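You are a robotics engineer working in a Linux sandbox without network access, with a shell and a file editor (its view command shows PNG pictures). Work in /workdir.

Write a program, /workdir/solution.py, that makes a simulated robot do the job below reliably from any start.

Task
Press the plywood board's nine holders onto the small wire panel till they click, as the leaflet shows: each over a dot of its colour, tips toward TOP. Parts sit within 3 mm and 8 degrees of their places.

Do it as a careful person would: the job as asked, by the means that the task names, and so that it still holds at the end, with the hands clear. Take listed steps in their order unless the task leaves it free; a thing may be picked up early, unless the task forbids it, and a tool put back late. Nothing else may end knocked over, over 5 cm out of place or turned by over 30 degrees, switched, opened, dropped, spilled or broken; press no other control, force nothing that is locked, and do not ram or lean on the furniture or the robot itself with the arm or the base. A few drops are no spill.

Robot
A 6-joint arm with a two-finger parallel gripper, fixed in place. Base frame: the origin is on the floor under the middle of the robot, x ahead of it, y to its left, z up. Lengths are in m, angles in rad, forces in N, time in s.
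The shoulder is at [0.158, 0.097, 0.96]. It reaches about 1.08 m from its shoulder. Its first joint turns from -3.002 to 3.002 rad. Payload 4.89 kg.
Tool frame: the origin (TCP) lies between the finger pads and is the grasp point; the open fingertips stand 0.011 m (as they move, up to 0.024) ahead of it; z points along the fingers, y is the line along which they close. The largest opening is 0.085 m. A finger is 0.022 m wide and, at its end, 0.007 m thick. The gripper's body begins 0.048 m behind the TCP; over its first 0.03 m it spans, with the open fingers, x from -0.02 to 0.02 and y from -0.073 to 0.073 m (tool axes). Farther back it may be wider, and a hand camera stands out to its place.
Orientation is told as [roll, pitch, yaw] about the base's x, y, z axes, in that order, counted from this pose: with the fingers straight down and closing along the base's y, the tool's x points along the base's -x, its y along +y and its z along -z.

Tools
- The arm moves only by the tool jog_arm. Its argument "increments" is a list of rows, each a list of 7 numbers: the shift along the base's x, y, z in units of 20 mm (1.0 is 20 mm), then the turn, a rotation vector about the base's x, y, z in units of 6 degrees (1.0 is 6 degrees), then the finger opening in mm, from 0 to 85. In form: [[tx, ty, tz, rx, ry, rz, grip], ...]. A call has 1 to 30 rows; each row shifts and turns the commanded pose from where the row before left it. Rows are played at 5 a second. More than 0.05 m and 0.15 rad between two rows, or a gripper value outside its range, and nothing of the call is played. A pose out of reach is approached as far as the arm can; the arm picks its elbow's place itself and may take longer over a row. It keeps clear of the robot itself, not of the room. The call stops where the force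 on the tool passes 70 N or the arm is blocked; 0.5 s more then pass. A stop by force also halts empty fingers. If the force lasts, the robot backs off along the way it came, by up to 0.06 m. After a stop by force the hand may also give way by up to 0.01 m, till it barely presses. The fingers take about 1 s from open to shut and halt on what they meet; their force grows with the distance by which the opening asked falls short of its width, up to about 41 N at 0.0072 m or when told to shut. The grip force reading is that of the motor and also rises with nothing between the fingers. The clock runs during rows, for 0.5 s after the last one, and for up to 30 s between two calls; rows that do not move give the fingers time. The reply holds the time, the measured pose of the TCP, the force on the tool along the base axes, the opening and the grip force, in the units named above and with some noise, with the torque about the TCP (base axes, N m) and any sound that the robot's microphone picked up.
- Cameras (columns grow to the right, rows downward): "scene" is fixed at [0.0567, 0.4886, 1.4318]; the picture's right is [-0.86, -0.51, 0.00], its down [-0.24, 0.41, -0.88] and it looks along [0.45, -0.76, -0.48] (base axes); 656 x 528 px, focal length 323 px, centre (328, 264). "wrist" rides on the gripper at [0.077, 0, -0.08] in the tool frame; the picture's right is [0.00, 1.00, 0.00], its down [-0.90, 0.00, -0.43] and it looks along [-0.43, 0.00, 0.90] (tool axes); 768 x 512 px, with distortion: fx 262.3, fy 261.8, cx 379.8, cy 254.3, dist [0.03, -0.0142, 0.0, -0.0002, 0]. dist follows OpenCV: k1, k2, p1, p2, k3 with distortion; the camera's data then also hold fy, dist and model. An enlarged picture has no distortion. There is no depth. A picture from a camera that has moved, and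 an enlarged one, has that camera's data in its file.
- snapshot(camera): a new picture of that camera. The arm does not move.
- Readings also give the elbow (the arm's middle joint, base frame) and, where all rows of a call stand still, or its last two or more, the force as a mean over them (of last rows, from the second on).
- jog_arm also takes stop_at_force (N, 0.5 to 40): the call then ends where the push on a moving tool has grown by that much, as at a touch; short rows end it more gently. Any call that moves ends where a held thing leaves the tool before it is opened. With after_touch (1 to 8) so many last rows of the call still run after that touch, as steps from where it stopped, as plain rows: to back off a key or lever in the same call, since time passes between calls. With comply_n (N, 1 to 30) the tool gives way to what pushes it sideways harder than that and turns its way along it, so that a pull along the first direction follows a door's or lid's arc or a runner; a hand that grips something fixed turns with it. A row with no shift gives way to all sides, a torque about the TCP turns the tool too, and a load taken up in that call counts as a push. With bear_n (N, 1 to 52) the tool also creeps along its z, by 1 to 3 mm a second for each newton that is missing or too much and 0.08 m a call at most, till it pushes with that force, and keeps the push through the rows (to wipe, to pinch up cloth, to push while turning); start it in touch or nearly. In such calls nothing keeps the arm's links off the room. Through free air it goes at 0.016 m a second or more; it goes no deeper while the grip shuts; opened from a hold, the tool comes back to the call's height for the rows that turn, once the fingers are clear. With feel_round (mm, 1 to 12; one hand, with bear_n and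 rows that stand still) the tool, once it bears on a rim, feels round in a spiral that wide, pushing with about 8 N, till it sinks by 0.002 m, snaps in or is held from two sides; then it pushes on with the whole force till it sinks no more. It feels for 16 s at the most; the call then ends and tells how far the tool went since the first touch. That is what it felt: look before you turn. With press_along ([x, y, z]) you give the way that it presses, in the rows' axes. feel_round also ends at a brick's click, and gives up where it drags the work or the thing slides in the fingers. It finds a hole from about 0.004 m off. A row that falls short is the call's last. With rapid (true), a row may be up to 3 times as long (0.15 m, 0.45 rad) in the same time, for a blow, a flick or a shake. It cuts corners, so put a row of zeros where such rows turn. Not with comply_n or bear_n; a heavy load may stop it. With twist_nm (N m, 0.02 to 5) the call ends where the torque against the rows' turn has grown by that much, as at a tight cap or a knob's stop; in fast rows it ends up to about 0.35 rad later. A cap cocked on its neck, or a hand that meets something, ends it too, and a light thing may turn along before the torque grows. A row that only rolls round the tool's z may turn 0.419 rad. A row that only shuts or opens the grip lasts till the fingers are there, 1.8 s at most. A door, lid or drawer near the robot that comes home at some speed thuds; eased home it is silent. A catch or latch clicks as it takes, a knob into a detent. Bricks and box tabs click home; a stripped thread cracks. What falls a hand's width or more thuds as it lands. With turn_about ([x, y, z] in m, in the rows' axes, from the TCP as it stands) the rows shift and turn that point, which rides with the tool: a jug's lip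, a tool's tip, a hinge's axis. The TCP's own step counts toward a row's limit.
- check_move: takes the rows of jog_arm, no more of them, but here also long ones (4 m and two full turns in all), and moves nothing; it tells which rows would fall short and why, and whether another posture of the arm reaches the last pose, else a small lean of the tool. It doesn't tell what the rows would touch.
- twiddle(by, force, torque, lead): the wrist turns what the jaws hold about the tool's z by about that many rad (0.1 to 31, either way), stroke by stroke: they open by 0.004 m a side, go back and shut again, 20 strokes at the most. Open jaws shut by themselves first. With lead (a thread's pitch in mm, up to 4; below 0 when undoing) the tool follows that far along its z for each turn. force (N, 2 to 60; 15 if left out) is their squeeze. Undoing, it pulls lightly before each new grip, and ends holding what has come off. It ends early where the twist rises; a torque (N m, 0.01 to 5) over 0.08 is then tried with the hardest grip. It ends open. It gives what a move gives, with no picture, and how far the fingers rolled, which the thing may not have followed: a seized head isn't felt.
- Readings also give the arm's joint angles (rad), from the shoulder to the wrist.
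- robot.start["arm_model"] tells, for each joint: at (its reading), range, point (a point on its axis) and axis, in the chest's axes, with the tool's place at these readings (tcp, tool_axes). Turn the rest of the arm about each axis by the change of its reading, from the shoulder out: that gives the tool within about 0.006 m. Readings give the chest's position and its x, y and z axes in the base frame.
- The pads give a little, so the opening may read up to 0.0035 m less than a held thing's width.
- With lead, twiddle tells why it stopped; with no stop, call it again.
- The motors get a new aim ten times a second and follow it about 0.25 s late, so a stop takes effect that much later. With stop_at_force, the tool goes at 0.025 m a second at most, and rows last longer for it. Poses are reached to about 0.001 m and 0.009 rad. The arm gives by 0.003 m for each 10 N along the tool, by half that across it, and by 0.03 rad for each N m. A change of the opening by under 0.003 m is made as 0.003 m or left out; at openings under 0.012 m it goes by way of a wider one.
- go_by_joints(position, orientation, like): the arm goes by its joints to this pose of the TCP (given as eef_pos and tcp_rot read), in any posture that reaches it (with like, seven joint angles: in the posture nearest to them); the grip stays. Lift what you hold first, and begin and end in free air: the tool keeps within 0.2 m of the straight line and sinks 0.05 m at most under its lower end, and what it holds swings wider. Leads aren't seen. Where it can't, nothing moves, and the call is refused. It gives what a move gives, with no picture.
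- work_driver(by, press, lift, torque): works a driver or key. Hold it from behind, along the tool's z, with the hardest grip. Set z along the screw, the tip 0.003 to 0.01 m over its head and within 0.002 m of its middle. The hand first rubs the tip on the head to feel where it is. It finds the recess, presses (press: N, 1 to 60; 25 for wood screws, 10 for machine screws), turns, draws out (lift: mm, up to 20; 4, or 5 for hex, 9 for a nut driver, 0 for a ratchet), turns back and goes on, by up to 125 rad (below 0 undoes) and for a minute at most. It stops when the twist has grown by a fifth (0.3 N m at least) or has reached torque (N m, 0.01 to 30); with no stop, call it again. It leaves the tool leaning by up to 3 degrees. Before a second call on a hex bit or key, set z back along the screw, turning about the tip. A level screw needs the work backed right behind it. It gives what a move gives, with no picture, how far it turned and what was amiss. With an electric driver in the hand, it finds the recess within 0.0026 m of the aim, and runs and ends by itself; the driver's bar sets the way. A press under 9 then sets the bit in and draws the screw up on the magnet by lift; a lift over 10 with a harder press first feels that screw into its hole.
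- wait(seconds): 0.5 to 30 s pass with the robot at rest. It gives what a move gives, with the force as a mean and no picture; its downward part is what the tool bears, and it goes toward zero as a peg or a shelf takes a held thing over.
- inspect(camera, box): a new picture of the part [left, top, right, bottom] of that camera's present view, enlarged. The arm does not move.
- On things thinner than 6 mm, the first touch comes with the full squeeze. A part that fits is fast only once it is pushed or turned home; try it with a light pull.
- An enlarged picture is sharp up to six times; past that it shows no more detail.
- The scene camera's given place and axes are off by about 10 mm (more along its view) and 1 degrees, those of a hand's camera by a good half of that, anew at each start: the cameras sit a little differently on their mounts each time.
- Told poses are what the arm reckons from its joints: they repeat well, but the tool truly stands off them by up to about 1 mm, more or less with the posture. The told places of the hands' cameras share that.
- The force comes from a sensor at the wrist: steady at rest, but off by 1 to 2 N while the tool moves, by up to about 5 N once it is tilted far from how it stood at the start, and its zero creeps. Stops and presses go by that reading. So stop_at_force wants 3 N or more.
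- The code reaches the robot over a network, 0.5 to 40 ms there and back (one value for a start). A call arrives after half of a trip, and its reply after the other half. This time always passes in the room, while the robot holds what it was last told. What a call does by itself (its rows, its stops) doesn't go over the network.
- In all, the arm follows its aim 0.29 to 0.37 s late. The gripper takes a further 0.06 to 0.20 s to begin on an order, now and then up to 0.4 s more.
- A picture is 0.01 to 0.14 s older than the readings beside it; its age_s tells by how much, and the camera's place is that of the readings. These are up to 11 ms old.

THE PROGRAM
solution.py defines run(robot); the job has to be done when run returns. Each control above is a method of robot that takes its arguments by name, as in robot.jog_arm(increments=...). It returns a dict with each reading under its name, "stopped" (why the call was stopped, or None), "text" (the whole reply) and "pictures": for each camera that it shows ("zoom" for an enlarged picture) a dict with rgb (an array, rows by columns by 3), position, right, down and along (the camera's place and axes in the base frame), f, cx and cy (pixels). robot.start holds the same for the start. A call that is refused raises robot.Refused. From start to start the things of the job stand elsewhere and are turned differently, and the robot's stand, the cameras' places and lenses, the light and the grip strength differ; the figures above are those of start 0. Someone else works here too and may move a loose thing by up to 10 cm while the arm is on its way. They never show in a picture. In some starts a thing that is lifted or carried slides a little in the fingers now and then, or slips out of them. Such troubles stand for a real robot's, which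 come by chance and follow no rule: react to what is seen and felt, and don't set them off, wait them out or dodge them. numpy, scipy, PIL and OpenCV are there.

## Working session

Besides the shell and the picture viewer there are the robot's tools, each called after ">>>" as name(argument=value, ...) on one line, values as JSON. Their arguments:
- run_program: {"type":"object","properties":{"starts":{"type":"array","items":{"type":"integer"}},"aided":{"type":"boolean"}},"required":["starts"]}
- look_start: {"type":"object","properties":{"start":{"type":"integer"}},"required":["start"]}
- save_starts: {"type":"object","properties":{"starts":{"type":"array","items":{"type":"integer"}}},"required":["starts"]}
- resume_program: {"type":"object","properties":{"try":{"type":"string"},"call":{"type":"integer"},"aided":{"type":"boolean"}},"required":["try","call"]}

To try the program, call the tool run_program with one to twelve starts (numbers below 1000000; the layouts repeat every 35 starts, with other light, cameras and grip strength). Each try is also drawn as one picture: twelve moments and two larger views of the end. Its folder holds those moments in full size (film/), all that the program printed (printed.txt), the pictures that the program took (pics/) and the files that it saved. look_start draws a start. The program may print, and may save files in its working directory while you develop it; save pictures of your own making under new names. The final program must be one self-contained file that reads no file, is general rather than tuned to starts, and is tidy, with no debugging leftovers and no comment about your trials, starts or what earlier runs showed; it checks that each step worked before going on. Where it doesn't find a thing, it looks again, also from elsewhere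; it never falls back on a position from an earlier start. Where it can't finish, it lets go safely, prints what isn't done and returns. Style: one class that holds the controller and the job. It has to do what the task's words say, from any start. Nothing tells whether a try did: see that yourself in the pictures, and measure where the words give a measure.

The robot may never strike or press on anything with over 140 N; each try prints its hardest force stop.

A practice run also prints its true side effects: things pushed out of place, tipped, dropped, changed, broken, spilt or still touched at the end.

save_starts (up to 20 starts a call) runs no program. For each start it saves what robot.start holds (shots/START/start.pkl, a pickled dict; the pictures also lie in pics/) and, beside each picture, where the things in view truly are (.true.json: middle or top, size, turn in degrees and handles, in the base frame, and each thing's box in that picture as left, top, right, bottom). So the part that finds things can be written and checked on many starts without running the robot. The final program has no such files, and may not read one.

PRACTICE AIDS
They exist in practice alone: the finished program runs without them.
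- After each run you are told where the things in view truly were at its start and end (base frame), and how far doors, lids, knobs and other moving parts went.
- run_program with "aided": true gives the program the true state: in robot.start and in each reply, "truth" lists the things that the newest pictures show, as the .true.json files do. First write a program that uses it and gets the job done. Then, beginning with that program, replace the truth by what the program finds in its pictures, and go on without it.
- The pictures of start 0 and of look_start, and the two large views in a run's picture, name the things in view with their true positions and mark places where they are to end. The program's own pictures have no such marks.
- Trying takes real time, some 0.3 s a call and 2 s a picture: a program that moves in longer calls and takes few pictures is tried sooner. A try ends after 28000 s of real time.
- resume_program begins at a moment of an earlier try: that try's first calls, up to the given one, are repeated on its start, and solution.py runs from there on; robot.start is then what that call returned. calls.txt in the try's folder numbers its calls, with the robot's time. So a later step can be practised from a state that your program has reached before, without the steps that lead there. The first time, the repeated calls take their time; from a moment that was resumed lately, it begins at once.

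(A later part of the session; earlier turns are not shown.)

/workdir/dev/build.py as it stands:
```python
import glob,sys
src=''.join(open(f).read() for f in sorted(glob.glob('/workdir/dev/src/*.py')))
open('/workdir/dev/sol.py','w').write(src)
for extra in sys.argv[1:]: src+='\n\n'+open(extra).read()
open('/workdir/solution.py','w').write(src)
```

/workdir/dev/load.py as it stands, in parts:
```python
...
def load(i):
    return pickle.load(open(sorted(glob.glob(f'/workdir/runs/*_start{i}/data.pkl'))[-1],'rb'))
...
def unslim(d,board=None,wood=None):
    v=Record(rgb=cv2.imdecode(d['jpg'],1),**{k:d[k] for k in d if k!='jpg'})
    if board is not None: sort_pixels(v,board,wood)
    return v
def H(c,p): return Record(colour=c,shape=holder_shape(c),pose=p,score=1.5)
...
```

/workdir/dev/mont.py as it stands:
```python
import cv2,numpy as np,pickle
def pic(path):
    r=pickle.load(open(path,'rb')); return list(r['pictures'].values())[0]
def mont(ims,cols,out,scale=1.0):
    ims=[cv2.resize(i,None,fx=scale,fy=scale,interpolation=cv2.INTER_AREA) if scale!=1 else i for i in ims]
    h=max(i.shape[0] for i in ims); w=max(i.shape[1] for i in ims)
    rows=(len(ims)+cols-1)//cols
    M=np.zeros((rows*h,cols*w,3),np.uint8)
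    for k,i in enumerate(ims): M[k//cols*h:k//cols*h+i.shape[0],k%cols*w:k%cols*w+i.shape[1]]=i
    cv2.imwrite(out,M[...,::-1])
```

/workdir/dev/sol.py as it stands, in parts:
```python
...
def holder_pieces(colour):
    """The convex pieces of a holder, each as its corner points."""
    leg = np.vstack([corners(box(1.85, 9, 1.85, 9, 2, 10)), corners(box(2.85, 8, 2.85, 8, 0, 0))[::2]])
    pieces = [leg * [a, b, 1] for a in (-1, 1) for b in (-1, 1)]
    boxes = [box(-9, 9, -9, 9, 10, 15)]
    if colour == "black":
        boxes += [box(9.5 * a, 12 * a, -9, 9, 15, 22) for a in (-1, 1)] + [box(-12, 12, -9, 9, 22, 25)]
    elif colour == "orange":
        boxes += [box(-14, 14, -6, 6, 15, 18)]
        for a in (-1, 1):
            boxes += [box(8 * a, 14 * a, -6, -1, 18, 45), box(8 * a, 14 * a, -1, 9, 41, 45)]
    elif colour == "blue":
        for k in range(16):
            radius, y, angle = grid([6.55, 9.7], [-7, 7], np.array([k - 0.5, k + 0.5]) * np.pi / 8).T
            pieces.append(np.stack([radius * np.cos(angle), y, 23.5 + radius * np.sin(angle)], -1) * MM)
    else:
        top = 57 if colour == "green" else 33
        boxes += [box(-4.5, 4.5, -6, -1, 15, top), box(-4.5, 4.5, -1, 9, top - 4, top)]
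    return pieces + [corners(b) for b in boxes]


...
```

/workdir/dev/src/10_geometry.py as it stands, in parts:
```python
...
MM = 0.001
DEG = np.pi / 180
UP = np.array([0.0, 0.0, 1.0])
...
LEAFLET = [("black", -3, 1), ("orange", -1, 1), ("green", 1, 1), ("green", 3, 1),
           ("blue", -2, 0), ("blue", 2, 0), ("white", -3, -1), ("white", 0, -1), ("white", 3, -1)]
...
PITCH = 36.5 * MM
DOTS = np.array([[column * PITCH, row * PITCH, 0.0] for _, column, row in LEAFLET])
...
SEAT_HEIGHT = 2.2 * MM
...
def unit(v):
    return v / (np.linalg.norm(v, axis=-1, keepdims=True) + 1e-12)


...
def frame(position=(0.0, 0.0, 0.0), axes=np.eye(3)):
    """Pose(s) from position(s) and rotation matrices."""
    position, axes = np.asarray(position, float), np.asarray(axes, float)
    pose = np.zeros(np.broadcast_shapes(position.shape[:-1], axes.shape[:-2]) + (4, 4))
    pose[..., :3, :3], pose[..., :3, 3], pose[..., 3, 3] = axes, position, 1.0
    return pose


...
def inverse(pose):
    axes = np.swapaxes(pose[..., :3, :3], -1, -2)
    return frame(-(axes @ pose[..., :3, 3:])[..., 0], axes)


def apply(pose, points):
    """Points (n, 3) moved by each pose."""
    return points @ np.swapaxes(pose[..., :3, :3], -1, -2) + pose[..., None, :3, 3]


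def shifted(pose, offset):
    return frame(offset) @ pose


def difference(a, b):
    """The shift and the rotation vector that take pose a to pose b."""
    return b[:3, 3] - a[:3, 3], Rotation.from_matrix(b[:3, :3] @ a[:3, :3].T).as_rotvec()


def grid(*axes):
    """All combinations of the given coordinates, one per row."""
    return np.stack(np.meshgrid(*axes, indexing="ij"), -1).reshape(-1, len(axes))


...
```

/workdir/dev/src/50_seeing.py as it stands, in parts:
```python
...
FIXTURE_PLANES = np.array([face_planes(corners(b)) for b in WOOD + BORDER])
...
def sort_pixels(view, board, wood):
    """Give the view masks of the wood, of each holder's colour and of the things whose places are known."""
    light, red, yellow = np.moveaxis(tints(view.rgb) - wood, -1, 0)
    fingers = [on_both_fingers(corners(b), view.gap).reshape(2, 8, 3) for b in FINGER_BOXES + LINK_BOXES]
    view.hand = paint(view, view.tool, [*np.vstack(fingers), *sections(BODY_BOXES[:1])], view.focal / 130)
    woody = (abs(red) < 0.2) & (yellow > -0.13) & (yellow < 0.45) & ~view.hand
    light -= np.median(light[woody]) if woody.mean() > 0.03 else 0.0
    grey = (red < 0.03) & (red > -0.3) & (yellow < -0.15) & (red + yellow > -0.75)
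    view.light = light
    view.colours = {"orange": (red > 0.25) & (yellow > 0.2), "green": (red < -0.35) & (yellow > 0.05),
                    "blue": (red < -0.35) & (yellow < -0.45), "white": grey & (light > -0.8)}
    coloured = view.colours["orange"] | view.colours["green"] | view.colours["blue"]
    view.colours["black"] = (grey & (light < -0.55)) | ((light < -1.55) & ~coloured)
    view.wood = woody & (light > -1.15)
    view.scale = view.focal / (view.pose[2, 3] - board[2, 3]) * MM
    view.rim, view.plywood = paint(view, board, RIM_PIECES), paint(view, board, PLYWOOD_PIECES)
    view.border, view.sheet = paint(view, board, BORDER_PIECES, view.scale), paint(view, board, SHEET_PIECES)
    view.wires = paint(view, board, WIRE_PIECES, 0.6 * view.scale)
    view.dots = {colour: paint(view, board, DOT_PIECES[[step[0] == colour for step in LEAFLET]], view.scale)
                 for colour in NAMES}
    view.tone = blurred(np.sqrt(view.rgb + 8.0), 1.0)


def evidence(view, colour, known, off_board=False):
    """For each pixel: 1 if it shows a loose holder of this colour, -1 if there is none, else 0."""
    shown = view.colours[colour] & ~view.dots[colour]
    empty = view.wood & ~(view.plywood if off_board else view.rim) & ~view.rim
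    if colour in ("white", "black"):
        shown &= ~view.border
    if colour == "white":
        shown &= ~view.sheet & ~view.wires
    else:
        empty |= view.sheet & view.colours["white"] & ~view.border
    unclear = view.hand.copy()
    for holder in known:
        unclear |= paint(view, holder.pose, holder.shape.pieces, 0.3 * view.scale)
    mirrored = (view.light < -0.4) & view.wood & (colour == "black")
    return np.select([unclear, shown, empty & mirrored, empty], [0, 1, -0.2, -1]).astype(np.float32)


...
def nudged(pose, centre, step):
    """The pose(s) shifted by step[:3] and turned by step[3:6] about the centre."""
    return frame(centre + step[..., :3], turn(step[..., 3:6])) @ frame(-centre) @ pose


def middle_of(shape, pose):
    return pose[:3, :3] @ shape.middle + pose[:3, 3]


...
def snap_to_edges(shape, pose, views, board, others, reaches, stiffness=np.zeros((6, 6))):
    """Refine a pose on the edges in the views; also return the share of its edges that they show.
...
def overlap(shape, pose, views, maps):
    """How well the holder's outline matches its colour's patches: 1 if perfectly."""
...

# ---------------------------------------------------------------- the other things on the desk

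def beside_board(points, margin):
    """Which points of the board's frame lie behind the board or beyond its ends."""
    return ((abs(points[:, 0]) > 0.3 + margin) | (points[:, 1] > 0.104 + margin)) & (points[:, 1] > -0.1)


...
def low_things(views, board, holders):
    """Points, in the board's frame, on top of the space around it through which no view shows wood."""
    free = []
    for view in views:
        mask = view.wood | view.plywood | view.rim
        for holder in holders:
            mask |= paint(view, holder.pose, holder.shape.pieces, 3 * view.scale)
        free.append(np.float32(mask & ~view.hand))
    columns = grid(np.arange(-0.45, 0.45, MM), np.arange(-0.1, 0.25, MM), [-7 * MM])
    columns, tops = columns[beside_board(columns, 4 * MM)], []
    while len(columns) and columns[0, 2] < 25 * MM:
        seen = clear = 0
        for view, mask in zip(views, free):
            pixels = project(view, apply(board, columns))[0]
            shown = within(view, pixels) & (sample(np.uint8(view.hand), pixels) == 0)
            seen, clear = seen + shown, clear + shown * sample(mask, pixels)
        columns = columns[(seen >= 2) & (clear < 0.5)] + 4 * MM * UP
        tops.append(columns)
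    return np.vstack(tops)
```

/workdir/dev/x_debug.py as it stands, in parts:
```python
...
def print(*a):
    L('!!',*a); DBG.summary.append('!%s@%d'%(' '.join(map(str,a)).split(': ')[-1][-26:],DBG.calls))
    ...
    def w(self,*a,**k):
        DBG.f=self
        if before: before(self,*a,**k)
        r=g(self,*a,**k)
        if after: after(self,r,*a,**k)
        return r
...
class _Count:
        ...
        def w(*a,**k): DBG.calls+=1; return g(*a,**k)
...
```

View /workdir/v/m.png

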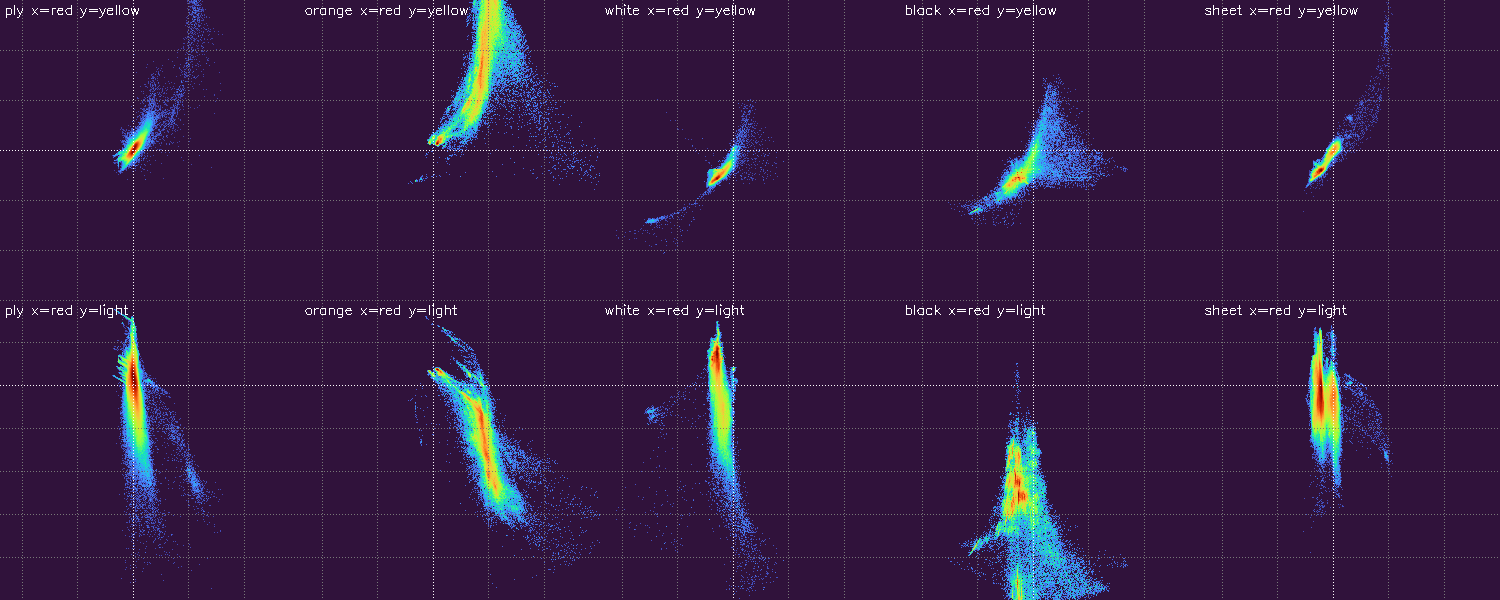

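```bash
cd /workdir && cat > dev/t_log.py <<'EOF'
import sys,re,glob
for run in sys.argv[1:]:
    for p in sorted(glob.glob(f'/workdir/runs/{run}*/log.txt')):
        T=open(p).read(); out=[]
        for blk in T.split('STEP ')[1:]:
            m=re.search(r'SEAT (\w+)',blk)
            if not m: continue
            fs=re.findall(r'feel short (\S+)',blk)[1:]
            l=re.search(r'load 55.0 F \[(.*?)\] at \[(.*?)\]',blk); hs=re.findall(r'held x(\d+) sup (\S+)',blk); fr=re.findall(r'free x1 sup (\S+)',blk)
            out.append('%s s%s %s %s f%s'%(m[1][:3],'/'.join(s for _,s in hs),'/'.join(fs),('%.0fN %s'%(float(l[1].split()[2]),','.join(l[2].split()))) if l else '-',fr[-1] if fr else ''))
        print(p.split('/')[-2],' | '.join(out))
EOF
python3 dev/t_log.py 011; grep -h "held x" runs/011*/log.txt | awk '$5<0.8' | cut -c1-120
```

```text
011_start0 bla s0.87 4.4 25N 0.2,0.3,2.1 f0.95 | ora s0.81 4.5 25N -0.6,0.2,2.5 f0.79 | gre s0.70/0.76/0.82/0.78 9.4/1.7 24N 0.5,-1.5,-1. f0.85 | gre s0.79 4.1 21N 0.,-0.3,2.2 f0.84 | blu s0.97 4.2 15N -0.1,0.2,2.3 f0.87 | blu s  - f0.10 | blu s0.98 4.7 15N -0.6,0.2,2.4 f0.90 | whi s0.87 4.7 20N -0.3,0.7,2.7 f0.92 | whi s0.91 4.3 15N -0.5,-0.1,2.3 f0.83 | whi s0.90 5.0 23N -0.3,-0.3,3. f0.86
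011_start1 bla s0.81 5.8 14N 0.1,-0.2,4. f0.93
011_start2 bla s0.94 4.6 24N -0.,0.6,2.4 f0.89 | ora s0.85 4.6 31N 0.,0.1,2.5 f0.85 | gre s0.90 4.5 19N 0.,-0.2,2.3 f0.90 | gre s0.71/0.64/0.92/0.91 12.3/1.1 18N 0.3,-1.5,-1.3 f0.89 | blu s0.99 4.5 20N 0.1,0.,2.4 f0.91 | blu s0.98 4.7 24N -0.5,0.9,2.5 f0.92 | whi s0.83 4.4 20N -0.1,0.2,2.3 f0.89 | whi s0.85 4.3 20N -0.,0.4,2.1 f0.90 | whi s0.87 4.4 20N -0.4,0.9,1.9 f0.89
011_start3 bla s0.88 4.3 28N 0.1,0.2,2.5 f0.95 | ora s0.89 4.6 17N -0.1,-0.1,2.6 f0.85 | gre s0.91/0.89/0.91/0.91 10.2/12.5/12.4/4.1 25N 1.3,0.8,1.9 f0.90 | gre s0.91/0.92/0.89 9.6/12.8/4.2 13N 0.8,0.8,2.2 f0.91 | blu s0.99 4.7 18N 0.3,0.7,2.6 f0.93 | blu s0.98 4.3 26N 0.5,0.5,2.4 f0.94 | whi s0.93 5.1 19N -0.1,0.6,2.6 f0.89 | whi s0.72 9.8 - f0.96
011_start4 bla s0.96 4.5 16N -0.4,0.4,2.4 f0.98 | ora s0.91 4.5 28N 0.4,-0.3,2.3 f0.90 | gre s0.88 4.8 21N 0.6,-0.1,2.6 f0.89 | gre s  - f0.95 | gre s0.90 4.7 24N 0.6,0.3,2.3 f0.90 | blu s0.99 5.2 20N -0.2,0.5,3.3 f0.95 | blu s0.99 5.0 22N 0.3,-0.3,3.1 f0.89 | whi s0.90 4.6 22N -0.,-0.2,2.7 f0.94 | whi s0.85 4.5 23N -0.1,0.,2.6 f0.92 | whi s0.84 4.9 26N -0.6,-0.3,2.8 f0.85
011_start5 bla s0.90 4.7 19N 0.7,0.9,2.6 f0.90 | ora s0.89/0.88/0.89/0.89 9.5/12.0/13.0/4.6 19N 1.6,0.3,2.2 f0.85 | gre s0.93 3.9 25N 0.7,0.1,1.8 f0.91 | gre s0.93 3.9 14N 1.,-0.4,1.9 f0.92 | blu s0.99 5.2 24N 0.,1.,3.2 f0.95 | blu s0.99 4.7 15N 0.1,0.7,2.5 f0.95 | whi s0.84 4.5 19N 0.4,-0.1,2.3 f0.88 | whi s0.76 4.7 16N 0.1,-0.2,2.8 f0.87 | whi s0.92 4.1 27N 1.1,-0.2,1.6 f0.86
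   sight#15 held x1 sup 0.70 d [ 0.3 -0.4  0.2] [-0.3  3.   0. ] gap 8.7
   sight#16 held x175 sup 0.76 d [-2.8 -0.3  3.1] [ 0.   2.4 -0.2] gap 8.7
   sight#18 held x1 sup 0.78 d [-0.2  0.1 -0.2] [-0.   0.  -0.1] gap 8.7
   sight#25 held x1 sup 0.79 d [-0.4 -0.1 -0.2] [ 0.1  0.5 -0.4] gap 8.7
   sight#22 held x1 sup 0.71 d [ 0.5 -0.1  0.4] [-0.5  3.6 -0. ] gap 8.7
   sight#23 held x1 sup 0.64 d [ 0.2 -0.2  0.2] [-0.6  0.4 -0. ] gap 8.7
   sight#1 held x1 sup 0.78 d [0.  0.1 0.1] [ 0.2 -0.3  0.5] gap 23.9
   sight#49 held x1 sup 0.72 d [-0.3  0.3 -0.2] [ 0.3  1.1 -0.3] gap 8.8
   sight#1 held x1 sup 0.69 d [-0.3 -0.6 -0.3] [ 0.4 -0.1 -1.5] gap 17.9
   sight#2 held x175 sup 0.73 d [-1.2 -0.6  4.8] [ -0.6 -25.8  -1.4] gap 17.9
   sight#3 held x1 sup 0.74 d [0.2 0.4 0.1] [-0.2 -0.2 -0.2] gap 17.9
   sight#53 held x1 sup 0.76 d [-0.1  0.4 -0.1] [0.3 0.5 0.1] gap 8.7
```

```bash
cd /workdir && grep -l "\-25.8" runs/011*/log.txt; python3 - <<'EOF'
import sys; sys.path.insert(0,'dev')
from mont import *
L=[('0',15),('0',16),('0',18),('2',22),('2',23),('2',24),('4',1),('4',2),('5',1),('5',2),('5',3),('3',49)]
ims=[cv2.imread(f'runs/011_start{s}/d{n:03d}.jpg')[...,::-1][:,150:618] for s,n in L]
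mont(ims,4,'v/m.png',0.8)
EOF
grep -A12 "sight#14" runs/011_start0/log.txt | cut -c1-120;  grep -A14 "sight#21" runs/011_start2/log.txt | cut -c1-120
```

```text
runs/011_start4/log.txt
   sight#14 free x1 sup 0.86 d [-0.4  0.1 -0.1] [ 0.1  0.2 -0.1] gap 17.7
   settled [-0.3 -0.7 -0.4] [-0.1  0.2 -0. ]
   feel short 0.8 [ 0.  -0.8 -0.3] F [-0.1  0.   0. ] 
   sight#15 held x1 sup 0.70 d [ 0.3 -0.4  0.2] [-0.3  3.   0. ] gap 8.7
   sight#16 held x175 sup 0.76 d [-2.8 -0.3  3.1] [ 0.   2.4 -0.2] gap 8.7
   sight#17 held x1 sup 0.82 d [0.2 0.1 0.1] [-0. -0. -0.] gap 8.7
   settled [-0.   0.3 -0.4] [ 0.1 -0.5 -0. ]
   feel short 9.4 [-0.   0.3  9.4] F [0.1 0.1 0.2] stop
   sight#18 held x1 sup 0.78 d [-0.2  0.1 -0.2] [-0.   0.  -0.1] gap 8.7
   settled [0.2 0.8 0.7] [-0.2 -0.   0.1]
   feel short 1.7 [ 0.2 -0.9  1.4] F [-2.4  2.4  4.5] 
   load 55.0 F [-2.8  1.5 23.9] at [ 0.5 -1.5 -1. ] True gap 8.7
   load 2.0 F [ 0.6 -1.6  3.1] at [-0.1 -1.7 -0.8] True gap 8.7
   sight#21 free x1 sup 0.88 d [-0.3 -0.3 -0.1] [ 0.   0.6 -0.4] gap 18.0
   settled [-0.3 -0.3  0.2] [-0.4  0.  -0.3]
   feel short 0.8 [-0.7 -0.5 -0. ] F [-0.4 -0.3  0.6] 
   sight#22 held x1 sup 0.71 d [ 0.5 -0.1  0.4] [-0.5  3.6 -0. ] gap 8.7
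   settled [ 0.2 -0.4 -0.1] [0.1 0.2 0.2]
   feel short 12.3 [ 0.3 -0.5 12.3] F [ 0.1 -0.5  1.3] stop
   sight#23 held x1 sup 0.64 d [ 0.2 -0.2  0.2] [-0.6  0.4 -0. ] gap 8.7
   sight#24 held x175 sup 0.92 d [-3.1 -0.2  2.9] [-0.4 -1.6  0.3] gap 8.7
   sight#25 held x1 sup 0.91 d [0.1 0.5 0. ] [ 0.8  0.1 -0. ] gap 8.7
   settled [ 0.  -0.3 -0.2] [-0.  -0.1 -0.1]
   feel short 1.1 [-0.1 -0.7  0.9] F [-0.6 -0.4  3. ] 
   load 55.0 F [-1.5  0.4 18.2] at [ 0.3 -1.5 -1.3] True gap 8.7
   load 2.0 F [-0.2 -0.5  2.7] at [ 0.3 -1.5 -1.2] True gap 8.7
   sight#26 free x1 sup 0.89 d [ 0.1 -0.   0.1] [0.1 0.4 0.1] gap 17.7
STEP 5 call 312
```

View /workdir/v/m.png

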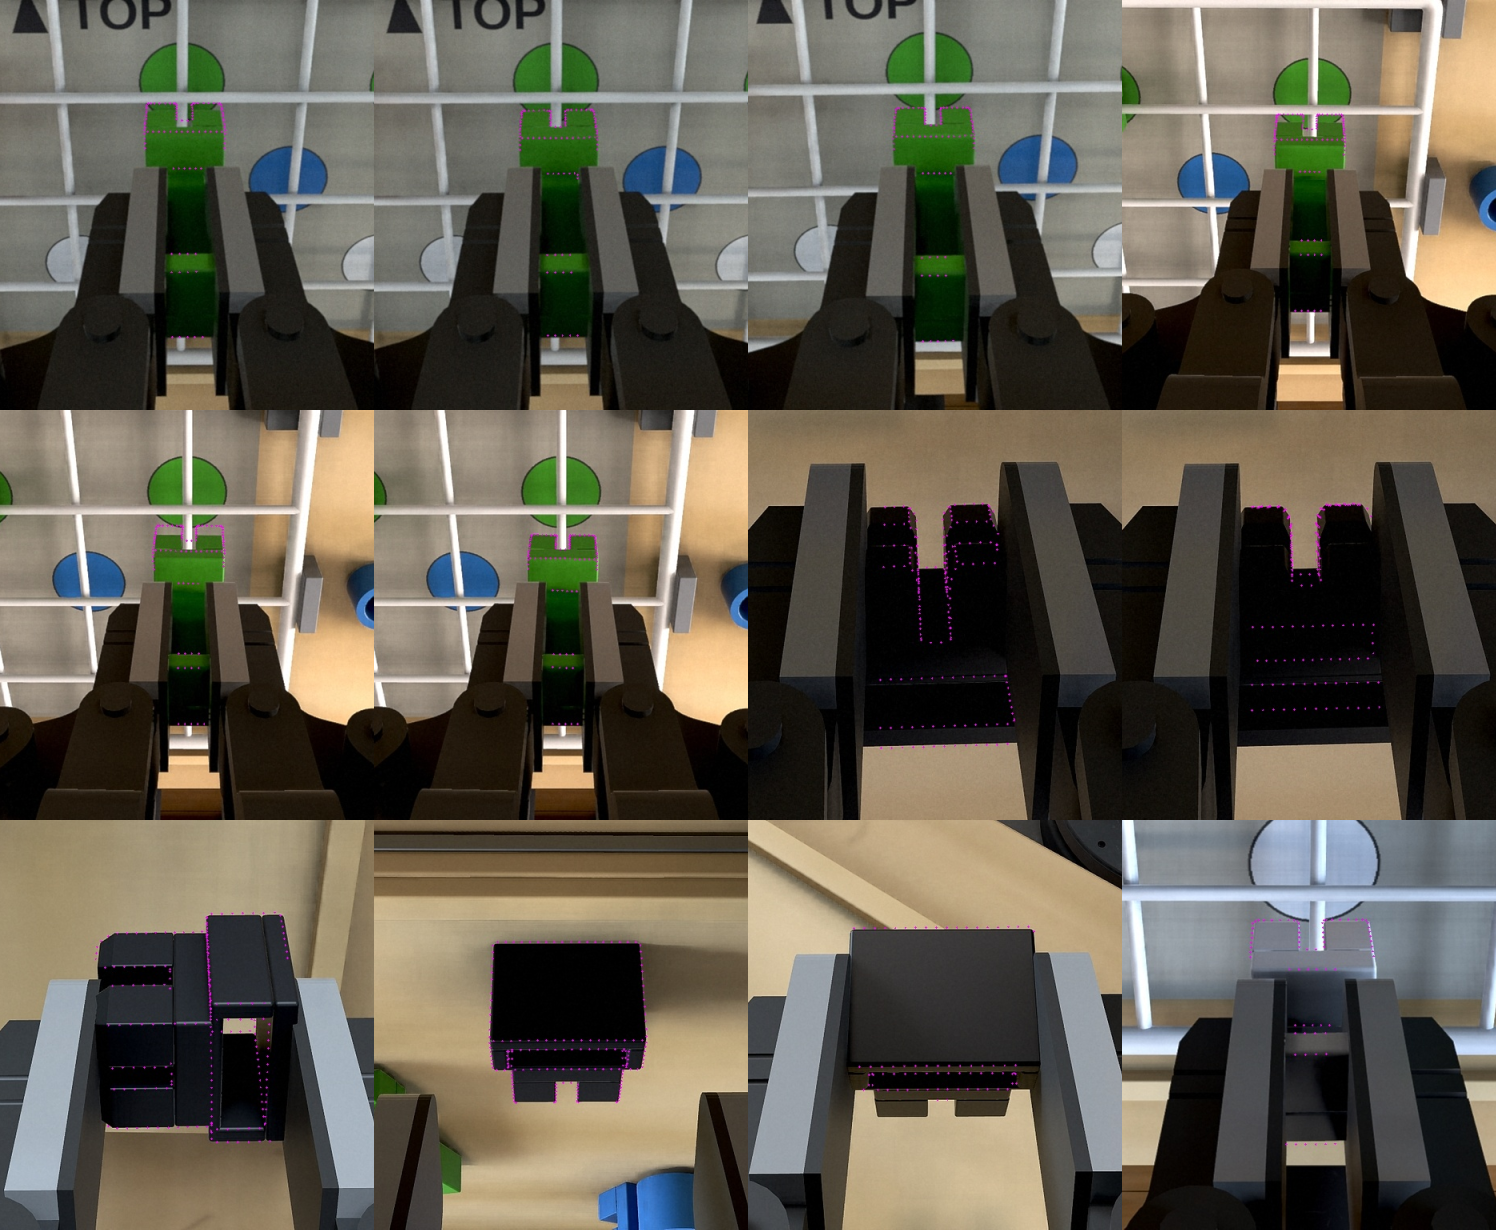

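```bash
cd /workdir && python3 - <<'EOF'
p='/workdir/dev/src/50_seeing.py'; s=open(p).read()
s=s.replace('''    view.wood = woody & (light > -1.15)
''','''    view.wood = woody & (light > -1.15)
    view.tawny = red + 0.5 * yellow + 0.15 * light > 0.08
''')
s=s.replace('''    if colour in ("white", "black"):
''','''    if colour == "orange":
        empty &= ~view.tawny
    if colour in ("white", "black"):
''')
s=s.replace('''view.colours = {"orange": (red > 0.25) & (yellow > 0.2),''','''view.colours = {"orange": (red + 0.12 * light > 0.18) & (yellow > 0.15),''')
s=s.replace('''

# ---------------------------------------------------------------- the other things on the desk
''','''

# ---------------------------------------------------------------- measuring in a single view

def tied(direction):
    """A stiffness that keeps a pose from moving along a direction which one view can't judge."""
    stiffness = np.diag([0.05, 0.05, 0.05, 4e-4, 4e-4, 4e-4])
    stiffness[:3, :3] += 8 * np.outer(direction, direction)
    return stiffness


def sight(view, board, holder, pose, others, slides, direction=None):
    """Where a view shows a holder that is expected at a pose, or moved from there by one of some slides."""
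    shape, centre = holder.shape, middle_of(holder.shape, pose)
    stiffness = tied(unit(centre - view.pose[:3, 3]) if direction is None else direction)
    fits = [snap_to_edges(shape, start, [view], board, others, np.array([1.2, 0.9, 0.7]) * MM, stiffness)
            for start in nudged(pose, centre, slides)]
    marks = evidence(view, holder.colour, others, True)
    fits = [Record(pose=pose, support=support, score=support + 0.5 * overlap(shape, pose, [view], [marks]))
            for pose, support in sorted(fits, key=lambda fit: -fit[1])[:8]]
    return max(fits, key=lambda fit: fit.score)


def sight_in_hand(view, board, holder):
    """Where a view shows the held holder, which may have slid and turned between the pads."""
    expected = view.tool @ holder.in_hand
    x, y, z = view.tool[:3, :3].T
    best = sight(view, board, holder, expected, [], np.outer([-1, 0, 1], np.r_[x * MM, 0, 0, 0]))
    for angles, doubt in (([0], 0.06), (np.arange(-28, 29, 4) * DEG, 0.12)):
        if best.support < 0.88 - doubt:
            shift, angle = grid(np.arange(-6, 16, 1.5) * MM, angles).T
            slid = sight(view, board, holder, expected, [], np.hstack([np.outer(shift, z), np.outer(angle, y)]), x)
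            best = slid if slid.score > best.score + doubt else best
    return best


def sight_wires(view, board, holders, crossing):
    """The board's pose as the wires around a crossing show it, and how clearly they show."""
    along_x = grid(np.arange(-140, 141, 2.5) * MM, np.arange(-1, 2) * PITCH, [11.5 * MM])
    along_y = grid(np.arange(-3, 4) * PITCH, np.arange(-68, 69, 2.5) * MM, [8.5 * MM])
    middles, directions = np.vstack([along_x, along_y]), np.repeat(np.eye(3)[:2], [len(along_x), len(along_y)], 0)
    aside = 1.5 * MM * unit(np.cross(directions, apply(inverse(board), view.pose[None, :3, 3]) - middles))
    wires = Record(edges=np.vstack([middles + aside, middles - aside]), directions=np.vstack([directions] * 2),
                   planes=FIXTURE_PLANES, middle=crossing + 10 * MM * UP)
    stiffness = np.diag([0.05, 0.05, 0.5, 10.0, 10.0, 1e-3])
    return max((snap_to_edges(wires, shifted(board, shift), [view], board, holders, np.array([1.2, 0.8, 0.6]) * MM, stiffness)
                for shift in grid(*[np.arange(-2, 3, 2) * MM] * 2, [0.0])), key=lambda fit: fit[1])


# ---------------------------------------------------------------- the other things on the desk
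''')
s=s.replace('''    columns, tops = columns[beside_board(columns, 4 * MM)], []
    while len(columns) and columns[0, 2] < 25 * MM:
''','''    columns, tops = columns[beside_board(columns, 4 * MM)], []
    for level in range(8):
''').replace('''        columns = columns[(seen >= 2) & (clear < 0.5)] + 4 * MM * UP
        tops.append(columns)
''','''        columns, solid = columns + 4 * MM * UP, (seen >= 2) & (clear < 0.5)
        tops.append(columns[solid])
        columns = columns[solid | (level < 3)]  # the lowest levels may overhang, as a scale's plate does
''')
open(p,'w').write(s)
EOF
python3 dev/build.py dev/x_debug.py; cd dev; export OMP_NUM_THREADS=1 PYTHONPATH=.:$PYTHONPATH; cat > t_hand.py <<'EOF'
from load import *
import re
for run in sys.argv[1:]:
    T=open(f'../runs/{run}/log.txt').read()
    for blk in T.split('STEP ')[1:]:
        m=re.search(r'sight#(\d+) held',blk)
        if not m: continue
        step=int(blk.split()[0])-1
        D=pickle.load(open(f'../runs/{run}/d{int(m[1]):03d}.pkl','rb')); v=unslim(D['view'],D['board'],D['wood'])
        h=H(D['colour'],D['pose']); h.in_hand=inverse(v.tool)@D['pose']; t=time.time()
        b=sight_in_hand(v,D['board'],h); R=v.tool[:3,:3]
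        d=(middle_of(h.shape,b.pose)-middle_of(h.shape,h.pose))@R*1e3; w=np.degrees(difference(h.pose,b.pose)[1]@R)
        txt='%s #%s %s s%.2f/%.2f %s %s %.1fs'%(run[-1],m[1],D['colour'][:3],b.support,b.score,d.round(1),w.round(0),time.time()-t)
        l=re.findall(r'load 55.0 F \[.*?\] at \[(.*?)\]',blk)
        if l:
            h.pose=b.pose; seated=[H(LEAFLET[k][0],D['board']@frame(DOTS[k]+SEAT_HEIGHT*UP)) for k in range(step)]; t=time.time()
            B,sup=sight_wires(v,D['board'],[h]+seated,DOTS[step]); rel=inverse(D['board'])@B
            old=pickle.load(open(f'../runs/{run}/d{int(re.findall(r"sight#(\d+) held",blk)[-1]):03d}.pkl','rb'))
            ih_old=inverse(old['view']['tool'])@old['seen']; ih=inverse(v.tool)@b.pose
            at=np.array(l[0].split(),float)+((ih-ih_old)[:3,3]@R.T@D['board'][:3,:3])*1e3
            wire=(apply(rel,DOTS[step][None])[0]-DOTS[step])*1e3
            print(txt,'| wires %.2f'%sup,wire.round(1),'at',at.round(1),'res',(at-wire-[0,0,2.2]).round(1),'%.1fs'%(time.time()-t))
        elif b.support<.8 or abs(d).max()>1.2 or abs(w).max()>3: print(txt)
EOF
(python3 t_hand.py 011_start{0,2,4} > /tmp/a.txt &  python3 t_hand.py 011_start{1,3,5} 010_start1 > /tmp/b.txt; wait); cat /tmp/a.txt /tmp/b.txt
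```

```text
0 #3 bla s0.95/1.40 [-0.   0.2  0.8] [-0.  1. -0.] 0.0s | wires 0.87 [ 0.1  0.3 -0.4] at [-0.   0.3  1.7] res [-0.1  0.  -0.1] 0.3s
0 #10 ora s0.82/1.24 [-0.8 -0.4  0.1] [ 0. -0.  0.] 0.3s | wires 0.86 [-0.9 -0.3 -0.3] at [-0.6 -0.1  2. ] res [0.3 0.2 0.2] 0.4s
0 #15 gre s0.75/1.17 [-0.9 -0.4  0.1] [-0.  1. -0.] 1.5s | wires 0.84 [-0.5  0.2  0.1] at [ 0.2 -0.3  1.9] res [ 0.8 -0.5 -0.4] 0.4s
0 #25 gre s0.81/1.23 [-0.7 -0.1  0.3] [ 0.  1. -0.] 0.2s | wires 0.87 [-0.4  0.5  0.2] at [ 0.  -0.5  1.7] res [ 0.4 -1.  -0.7] 0.4s
0 #32 blu s0.96/1.33 [-0.4 -0.3  0.5] [ 0.  1. -0.] 0.0s | wires 0.83 [ 0.1  0.4 -0.6] at [0.2 0.2 1.8] res [ 0.1 -0.2  0.2] 0.5s
0 #40 blu s0.98/1.34 [-0.4  0.1  0.5] [-0.  1. -0.] 0.1s | wires 0.83 [-0.6 -0.1 -0.8] at [-0.3  0.2  1.9] res [0.3 0.3 0.5] 0.7s
0 #45 whi s0.90/0.90 [-0.6 -0.1  0.3] [-0.  0.  0.] 0.0s | wires 0.91 [-0.2  0.4 -0.1] at [-0.3  1.1  2.1] res [-0.1  0.7  0. ] 0.6s
0 #52 whi s0.91/0.92 [-0.4 -0.2  0.5] [ 0.  1. -0.] 0.0s | wires 0.84 [-0.5 -0.  -0.2] at [-0.5 -0.4  1.8] res [ 0.  -0.3 -0.2] 0.6s
0 #59 whi s0.91/0.94 [-0.6 -0.4  0.3] [ 0.  1. -0.] 0.0s | wires 0.84 [-0.6 -0.7  0.1] at [-0.3 -0.6  2.5] res [0.3 0.1 0.2] 0.7s
2 #3 bla s0.95/1.22 [-0.4 -0.3  0.4] [-0.  1.  0.] 0.0s | wires 0.93 [0.  0.1 0. ] at [0.3 0.6 1.9] res [ 0.3  0.5 -0.3] 0.2s
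2 #10 ora s0.85/1.24 [-0.8 -0.   0.1] [-0.  0.  0.] 0.1s | wires 0.79 [-0.6  0.5  0.2] at [-0.  -0.2  2. ] res [ 0.6 -0.7 -0.3] 0.3s
2 #15 gre s0.91/1.27 [-0.8 -0.2  0.2] [-0.  0. -0.] 0.0s | wires 0.75 [-0.1  0.6  0.1] at [-0.  -0.4  1.8] res [ 0.1 -1.  -0.5] 0.4s
2 #22 gre s0.92/1.28 [-0.8 -0.2  0.2] [-0.  1.  0.] 0.0s | wires 0.75 [-0.   0.5  0.3] at [ 0.2 -0.4  1.7] res [ 0.2 -0.9 -0.8] 0.4s
2 #32 blu s0.98/1.30 [-0.6 -0.5  0.3] [-0.  1.  0.] 0.1s | wires 0.89 [ 0.1 -0.3 -0. ] at [0.4 0.  1.9] res [ 0.2  0.3 -0.3] 0.5s
2 #39 blu s0.98/1.30 [-0.3 -0.3 -0.2] [0. 1. 0.] 0.1s | wires 0.91 [-0.6  0.8  0.1] at [-0.5  0.9  2.5] res [0.2 0.1 0.1] 0.6s
2 #44 whi s0.84/0.84 [-0.1 -0.4  0.6] [-0.  1.  0.] 0.0s | wires 0.81 [-0.3 -0.3  0.2] at [-0.1  0.4  1.8] res [ 0.2  0.7 -0.5] 0.6s
2 #51 whi s0.85/0.84 [-0.3  0.1  0.5] [-0.  1.  0.] 0.0s | wires 0.76 [-0.6  0.8  0.1] at [0.  0.1 1.6] res [ 0.6 -0.7 -0.7] 0.7s
2 #61 whi s0.90/0.90 [-0.4 -0.   0.4] [-0.  1.  0.] 0.0s | wires 0.73 [-0.7  0.9 -0.1] at [-0.4  0.5  1.5] res [ 0.3 -0.4 -0.7] 0.7s
4 #1 bla s0.72/1.16 [-0.3 -0.6 -0.2] [ 0. -0. -1.] 1.9s
4 #7 bla s0.96/1.34 [-0.1 -0.6 -0.1] [ 0. -0. -0.] 0.0s | wires 0.89 [-0.4  0.8 -0.1] at [-0.4  0.4  2.4] res [-0.  -0.4  0.3] 0.3s
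4 #12 ora s0.91/1.26 [-0.  -0.4 -0. ] [1. 1. 0.] 0.1s | wires 0.89 [-0.  -0.7 -0.3] at [ 0.4 -0.3  2.3] res [0.4 0.4 0.4] 0.3s
4 #17 gre s0.88/1.30 [-0.4 -0.7  0.5] [-0.  0.  0.] 0.0s | wires 0.89 [ 0.8 -0.2 -0.4] at [0.6 0.2 2.1] res [-0.2  0.3  0.3] 0.4s
4 #24 gre s0.91/1.34 [-0.4 -0.6  0.5] [ 0.  1. -0.] 0.0s | wires 0.89 [ 0.5 -0.3 -0. ] at [0.6 0.6 1.8] res [ 0.1  0.9 -0.4] 0.4s
4 #31 blu s0.99/1.42 [-0.4 -0.4  0.4] [0. 1. 0.] 0.1s | wires 0.93 [-0.7  0.2 -0.1] at [-0.5  0.5  2.8] res [0.2 0.3 0.6] 0.5s
4 #38 blu s0.99/1.40 [-0.9 -0.5  0.1] [-0.  1.  0.] 0.1s | wires 0.90 [ 0.1 -0.9 -0.2] at [ 0.6 -0.3  2.6] res [0.5 0.6 0.6] 0.6s
4 #41 whi s0.93/0.93 [-0.3 -0.5  0.6] [0. 1. 0.] 0.0s | wires 0.83 [-0.  -0.4 -0.3] at [-0.   0.1  2.2] res [-0.   0.5  0.3] 0.6s
4 #48 whi s0.87/0.87 [-0.3 -0.2  0.5] [-0.  1.  0.] 0.0s | wires 0.84 [-0.1 -0.2 -0. ] at [-0.1  0.3  2.1] res [ 0.   0.6 -0.1] 0.7s
4 #55 whi s0.84/0.91 [-0.9 -0.4  0.1] [ 0.  1. -0.] 0.0s | wires 0.89 [-0.9 -0.4  0.1] at [-0.5 -0.6  2.3] res [ 0.4 -0.2  0. ] 0.7s
1 #5 bla s0.88/0.83 [ 0.7  0.1 -0.3] [ 0. -0. -0.] 0.0s | wires 0.92 [ 0.2 -0.1  0. ] at [-0.2 -0.2  4.6] res [-0.4 -0.1  2.4] 0.3s
3 #1 bla s0.79/1.26 [0.  0.1 0.1] [ 0. -0.  0.] 0.2s
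3 #5 bla s0.93/1.28 [0.  0.5 0.1] [-0. -1.  0.] 0.0s | wires 0.85 [ 0.9  0.1 -0.3] at [-0.   0.2  2.5] res [-0.9  0.1  0.6] 0.3s
3 #8 ora s0.89/1.30 [-0.2  0.6  0.7] [ 0.  0. -0.] 0.1s | wires 0.81 [-0.4 -0.2 -0.3] at [-0.1  0.2  2.1] res [0.3 0.5 0.2] 0.3s
3 #13 gre s0.92/1.30 [-0.9  0.5  0.1] [-0.  0. -0.] 0.0s | wires 0.83 [ 1.2  0.4 -0.3] at [1.1 0.3 1.7] res [-0.1 -0.2 -0.2] 0.4s
3 #23 gre s0.92/1.29 [-0.8  0.3  0.2] [-0.  1. -0.] 0.0s | wires 0.82 [ 1.3  0.1 -0.7] at [0.8 0.6 1.7] res [-0.5  0.5  0.3] 0.4s
3 #30 blu s0.99/1.37 [-0.7  0.6  0.3] [-0.  1.  0.] 0.1s | wires 0.91 [ 0.2  1.1 -0.4] at [0.6 0.7 2.1] res [ 0.4 -0.4  0.2] 0.5s
3 #35 blu s0.98/1.40 [-0.5  0.3  0.4] [ 0.  1. -0.] 0.1s | wires 0.91 [ 0.3  0.4 -0.4] at [0.8 0.5 1.9] res [0.5 0.1 0. ] 0.6s
3 #42 whi s0.94/0.94 [-0.9  0.4  0.1] [ 0.  1. -0.] 0.0s | wires 0.89 [ 0.1  0.5 -0.1] at [0.3 0.6 2.1] res [0.1 0.1 0. ] 0.7s
3 #49 whi s0.77/0.76 [-0.7  0.2  0.2] [-0.  0.  0.] 0.2s
5 #5 bla s0.91/0.95 [-0.4  1.   0.5] [ 0.  0. -0.] 0.0s | wires 0.92 [ 0.8  1.  -0.2] at [1.1 0.9 2.1] res [ 0.2 -0.1  0.2] 0.3s
5 #12 ora s0.90/1.17 [-0.5  0.8  0.5] [ 0.  1. -0.] 0.1s | wires 0.86 [ 1.2 -0.6 -0.2] at [1.6 0.2 1.6] res [ 0.4  0.8 -0.4] 0.3s
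5 #22 gre s0.95/1.33 [-0.5  0.5  0.4] [-0.  1. -0.] 0.0s | wires 0.82 [ 1.3  0.4 -0.5] at [ 0.7 -0.2  1.3] res [-0.6 -0.6 -0.4] 0.4s
5 #29 gre s0.94/1.31 [-0.5  0.5  0.4] [-0.  1. -0.] 0.0s | wires 0.80 [ 0.9 -0.2 -0.6] at [ 1.  -0.6  1.4] res [ 0.1 -0.4 -0.1] 0.3s
5 #34 blu s0.99/1.32 [-0.9  0.7  0.1] [0. 1. 0.] 0.1s | wires 0.88 [ 0.6  0.7 -0.7] at [0.3 1.  2.7] res [-0.2  0.3  1.1] 0.5s
5 #41 blu s0.99/1.35 [-0.6  0.9  0.3] [ 0.  1. -0.] 0.0s | wires 0.92 [ 0.3  0.8 -0.8] at [0.4 0.7 2. ] res [ 0.1 -0.2  0.6] 0.5s
5 #46 whi s0.86/0.85 [-0.4  0.7  0.5] [ 0.  1. -0.] 0.0s | wires 0.87 [ 0.7  0.1 -0.4] at [ 0.4 -0.4  1.8] res [-0.3 -0.5 -0. ] 0.6s
5 #53 whi s0.76/0.75 [-0.5  0.4  0.4] [ 0.  1. -0.] 0.2s | wires 0.83 [ 0.4 -0.2 -0.4] at [ 0.1 -0.5  2.3] res [-0.3 -0.3  0.5] 0.7s
5 #60 whi s0.92/0.91 [-0.5  0.7  0.4] [-0.  1. -0.] 0.0s | wires 0.88 [ 0.8 -0.4 -0.1] at [ 1.1 -0.5  1.1] res [ 0.3 -0.1 -1. ] 0.7s
1 #6 bla s0.84/0.82 [0.6 0.1 0.5] [-0.  0.  0.] 0.0s | wires 0.92 [ 0.2  0.1 -0.1] at [-0.3 -0.2  3.5] res [-0.5 -0.3  1.4] 0.3s
1 #11 ora s0.87/1.28 [ 0.  -0.1  7.8] [-0. -0. -0.] 0.3s | wires 0.83 [ 0.4 -0.1 -0.3] at [-0.2  0.4  2.4] res [-0.6  0.4  0.5] 0.3s
```

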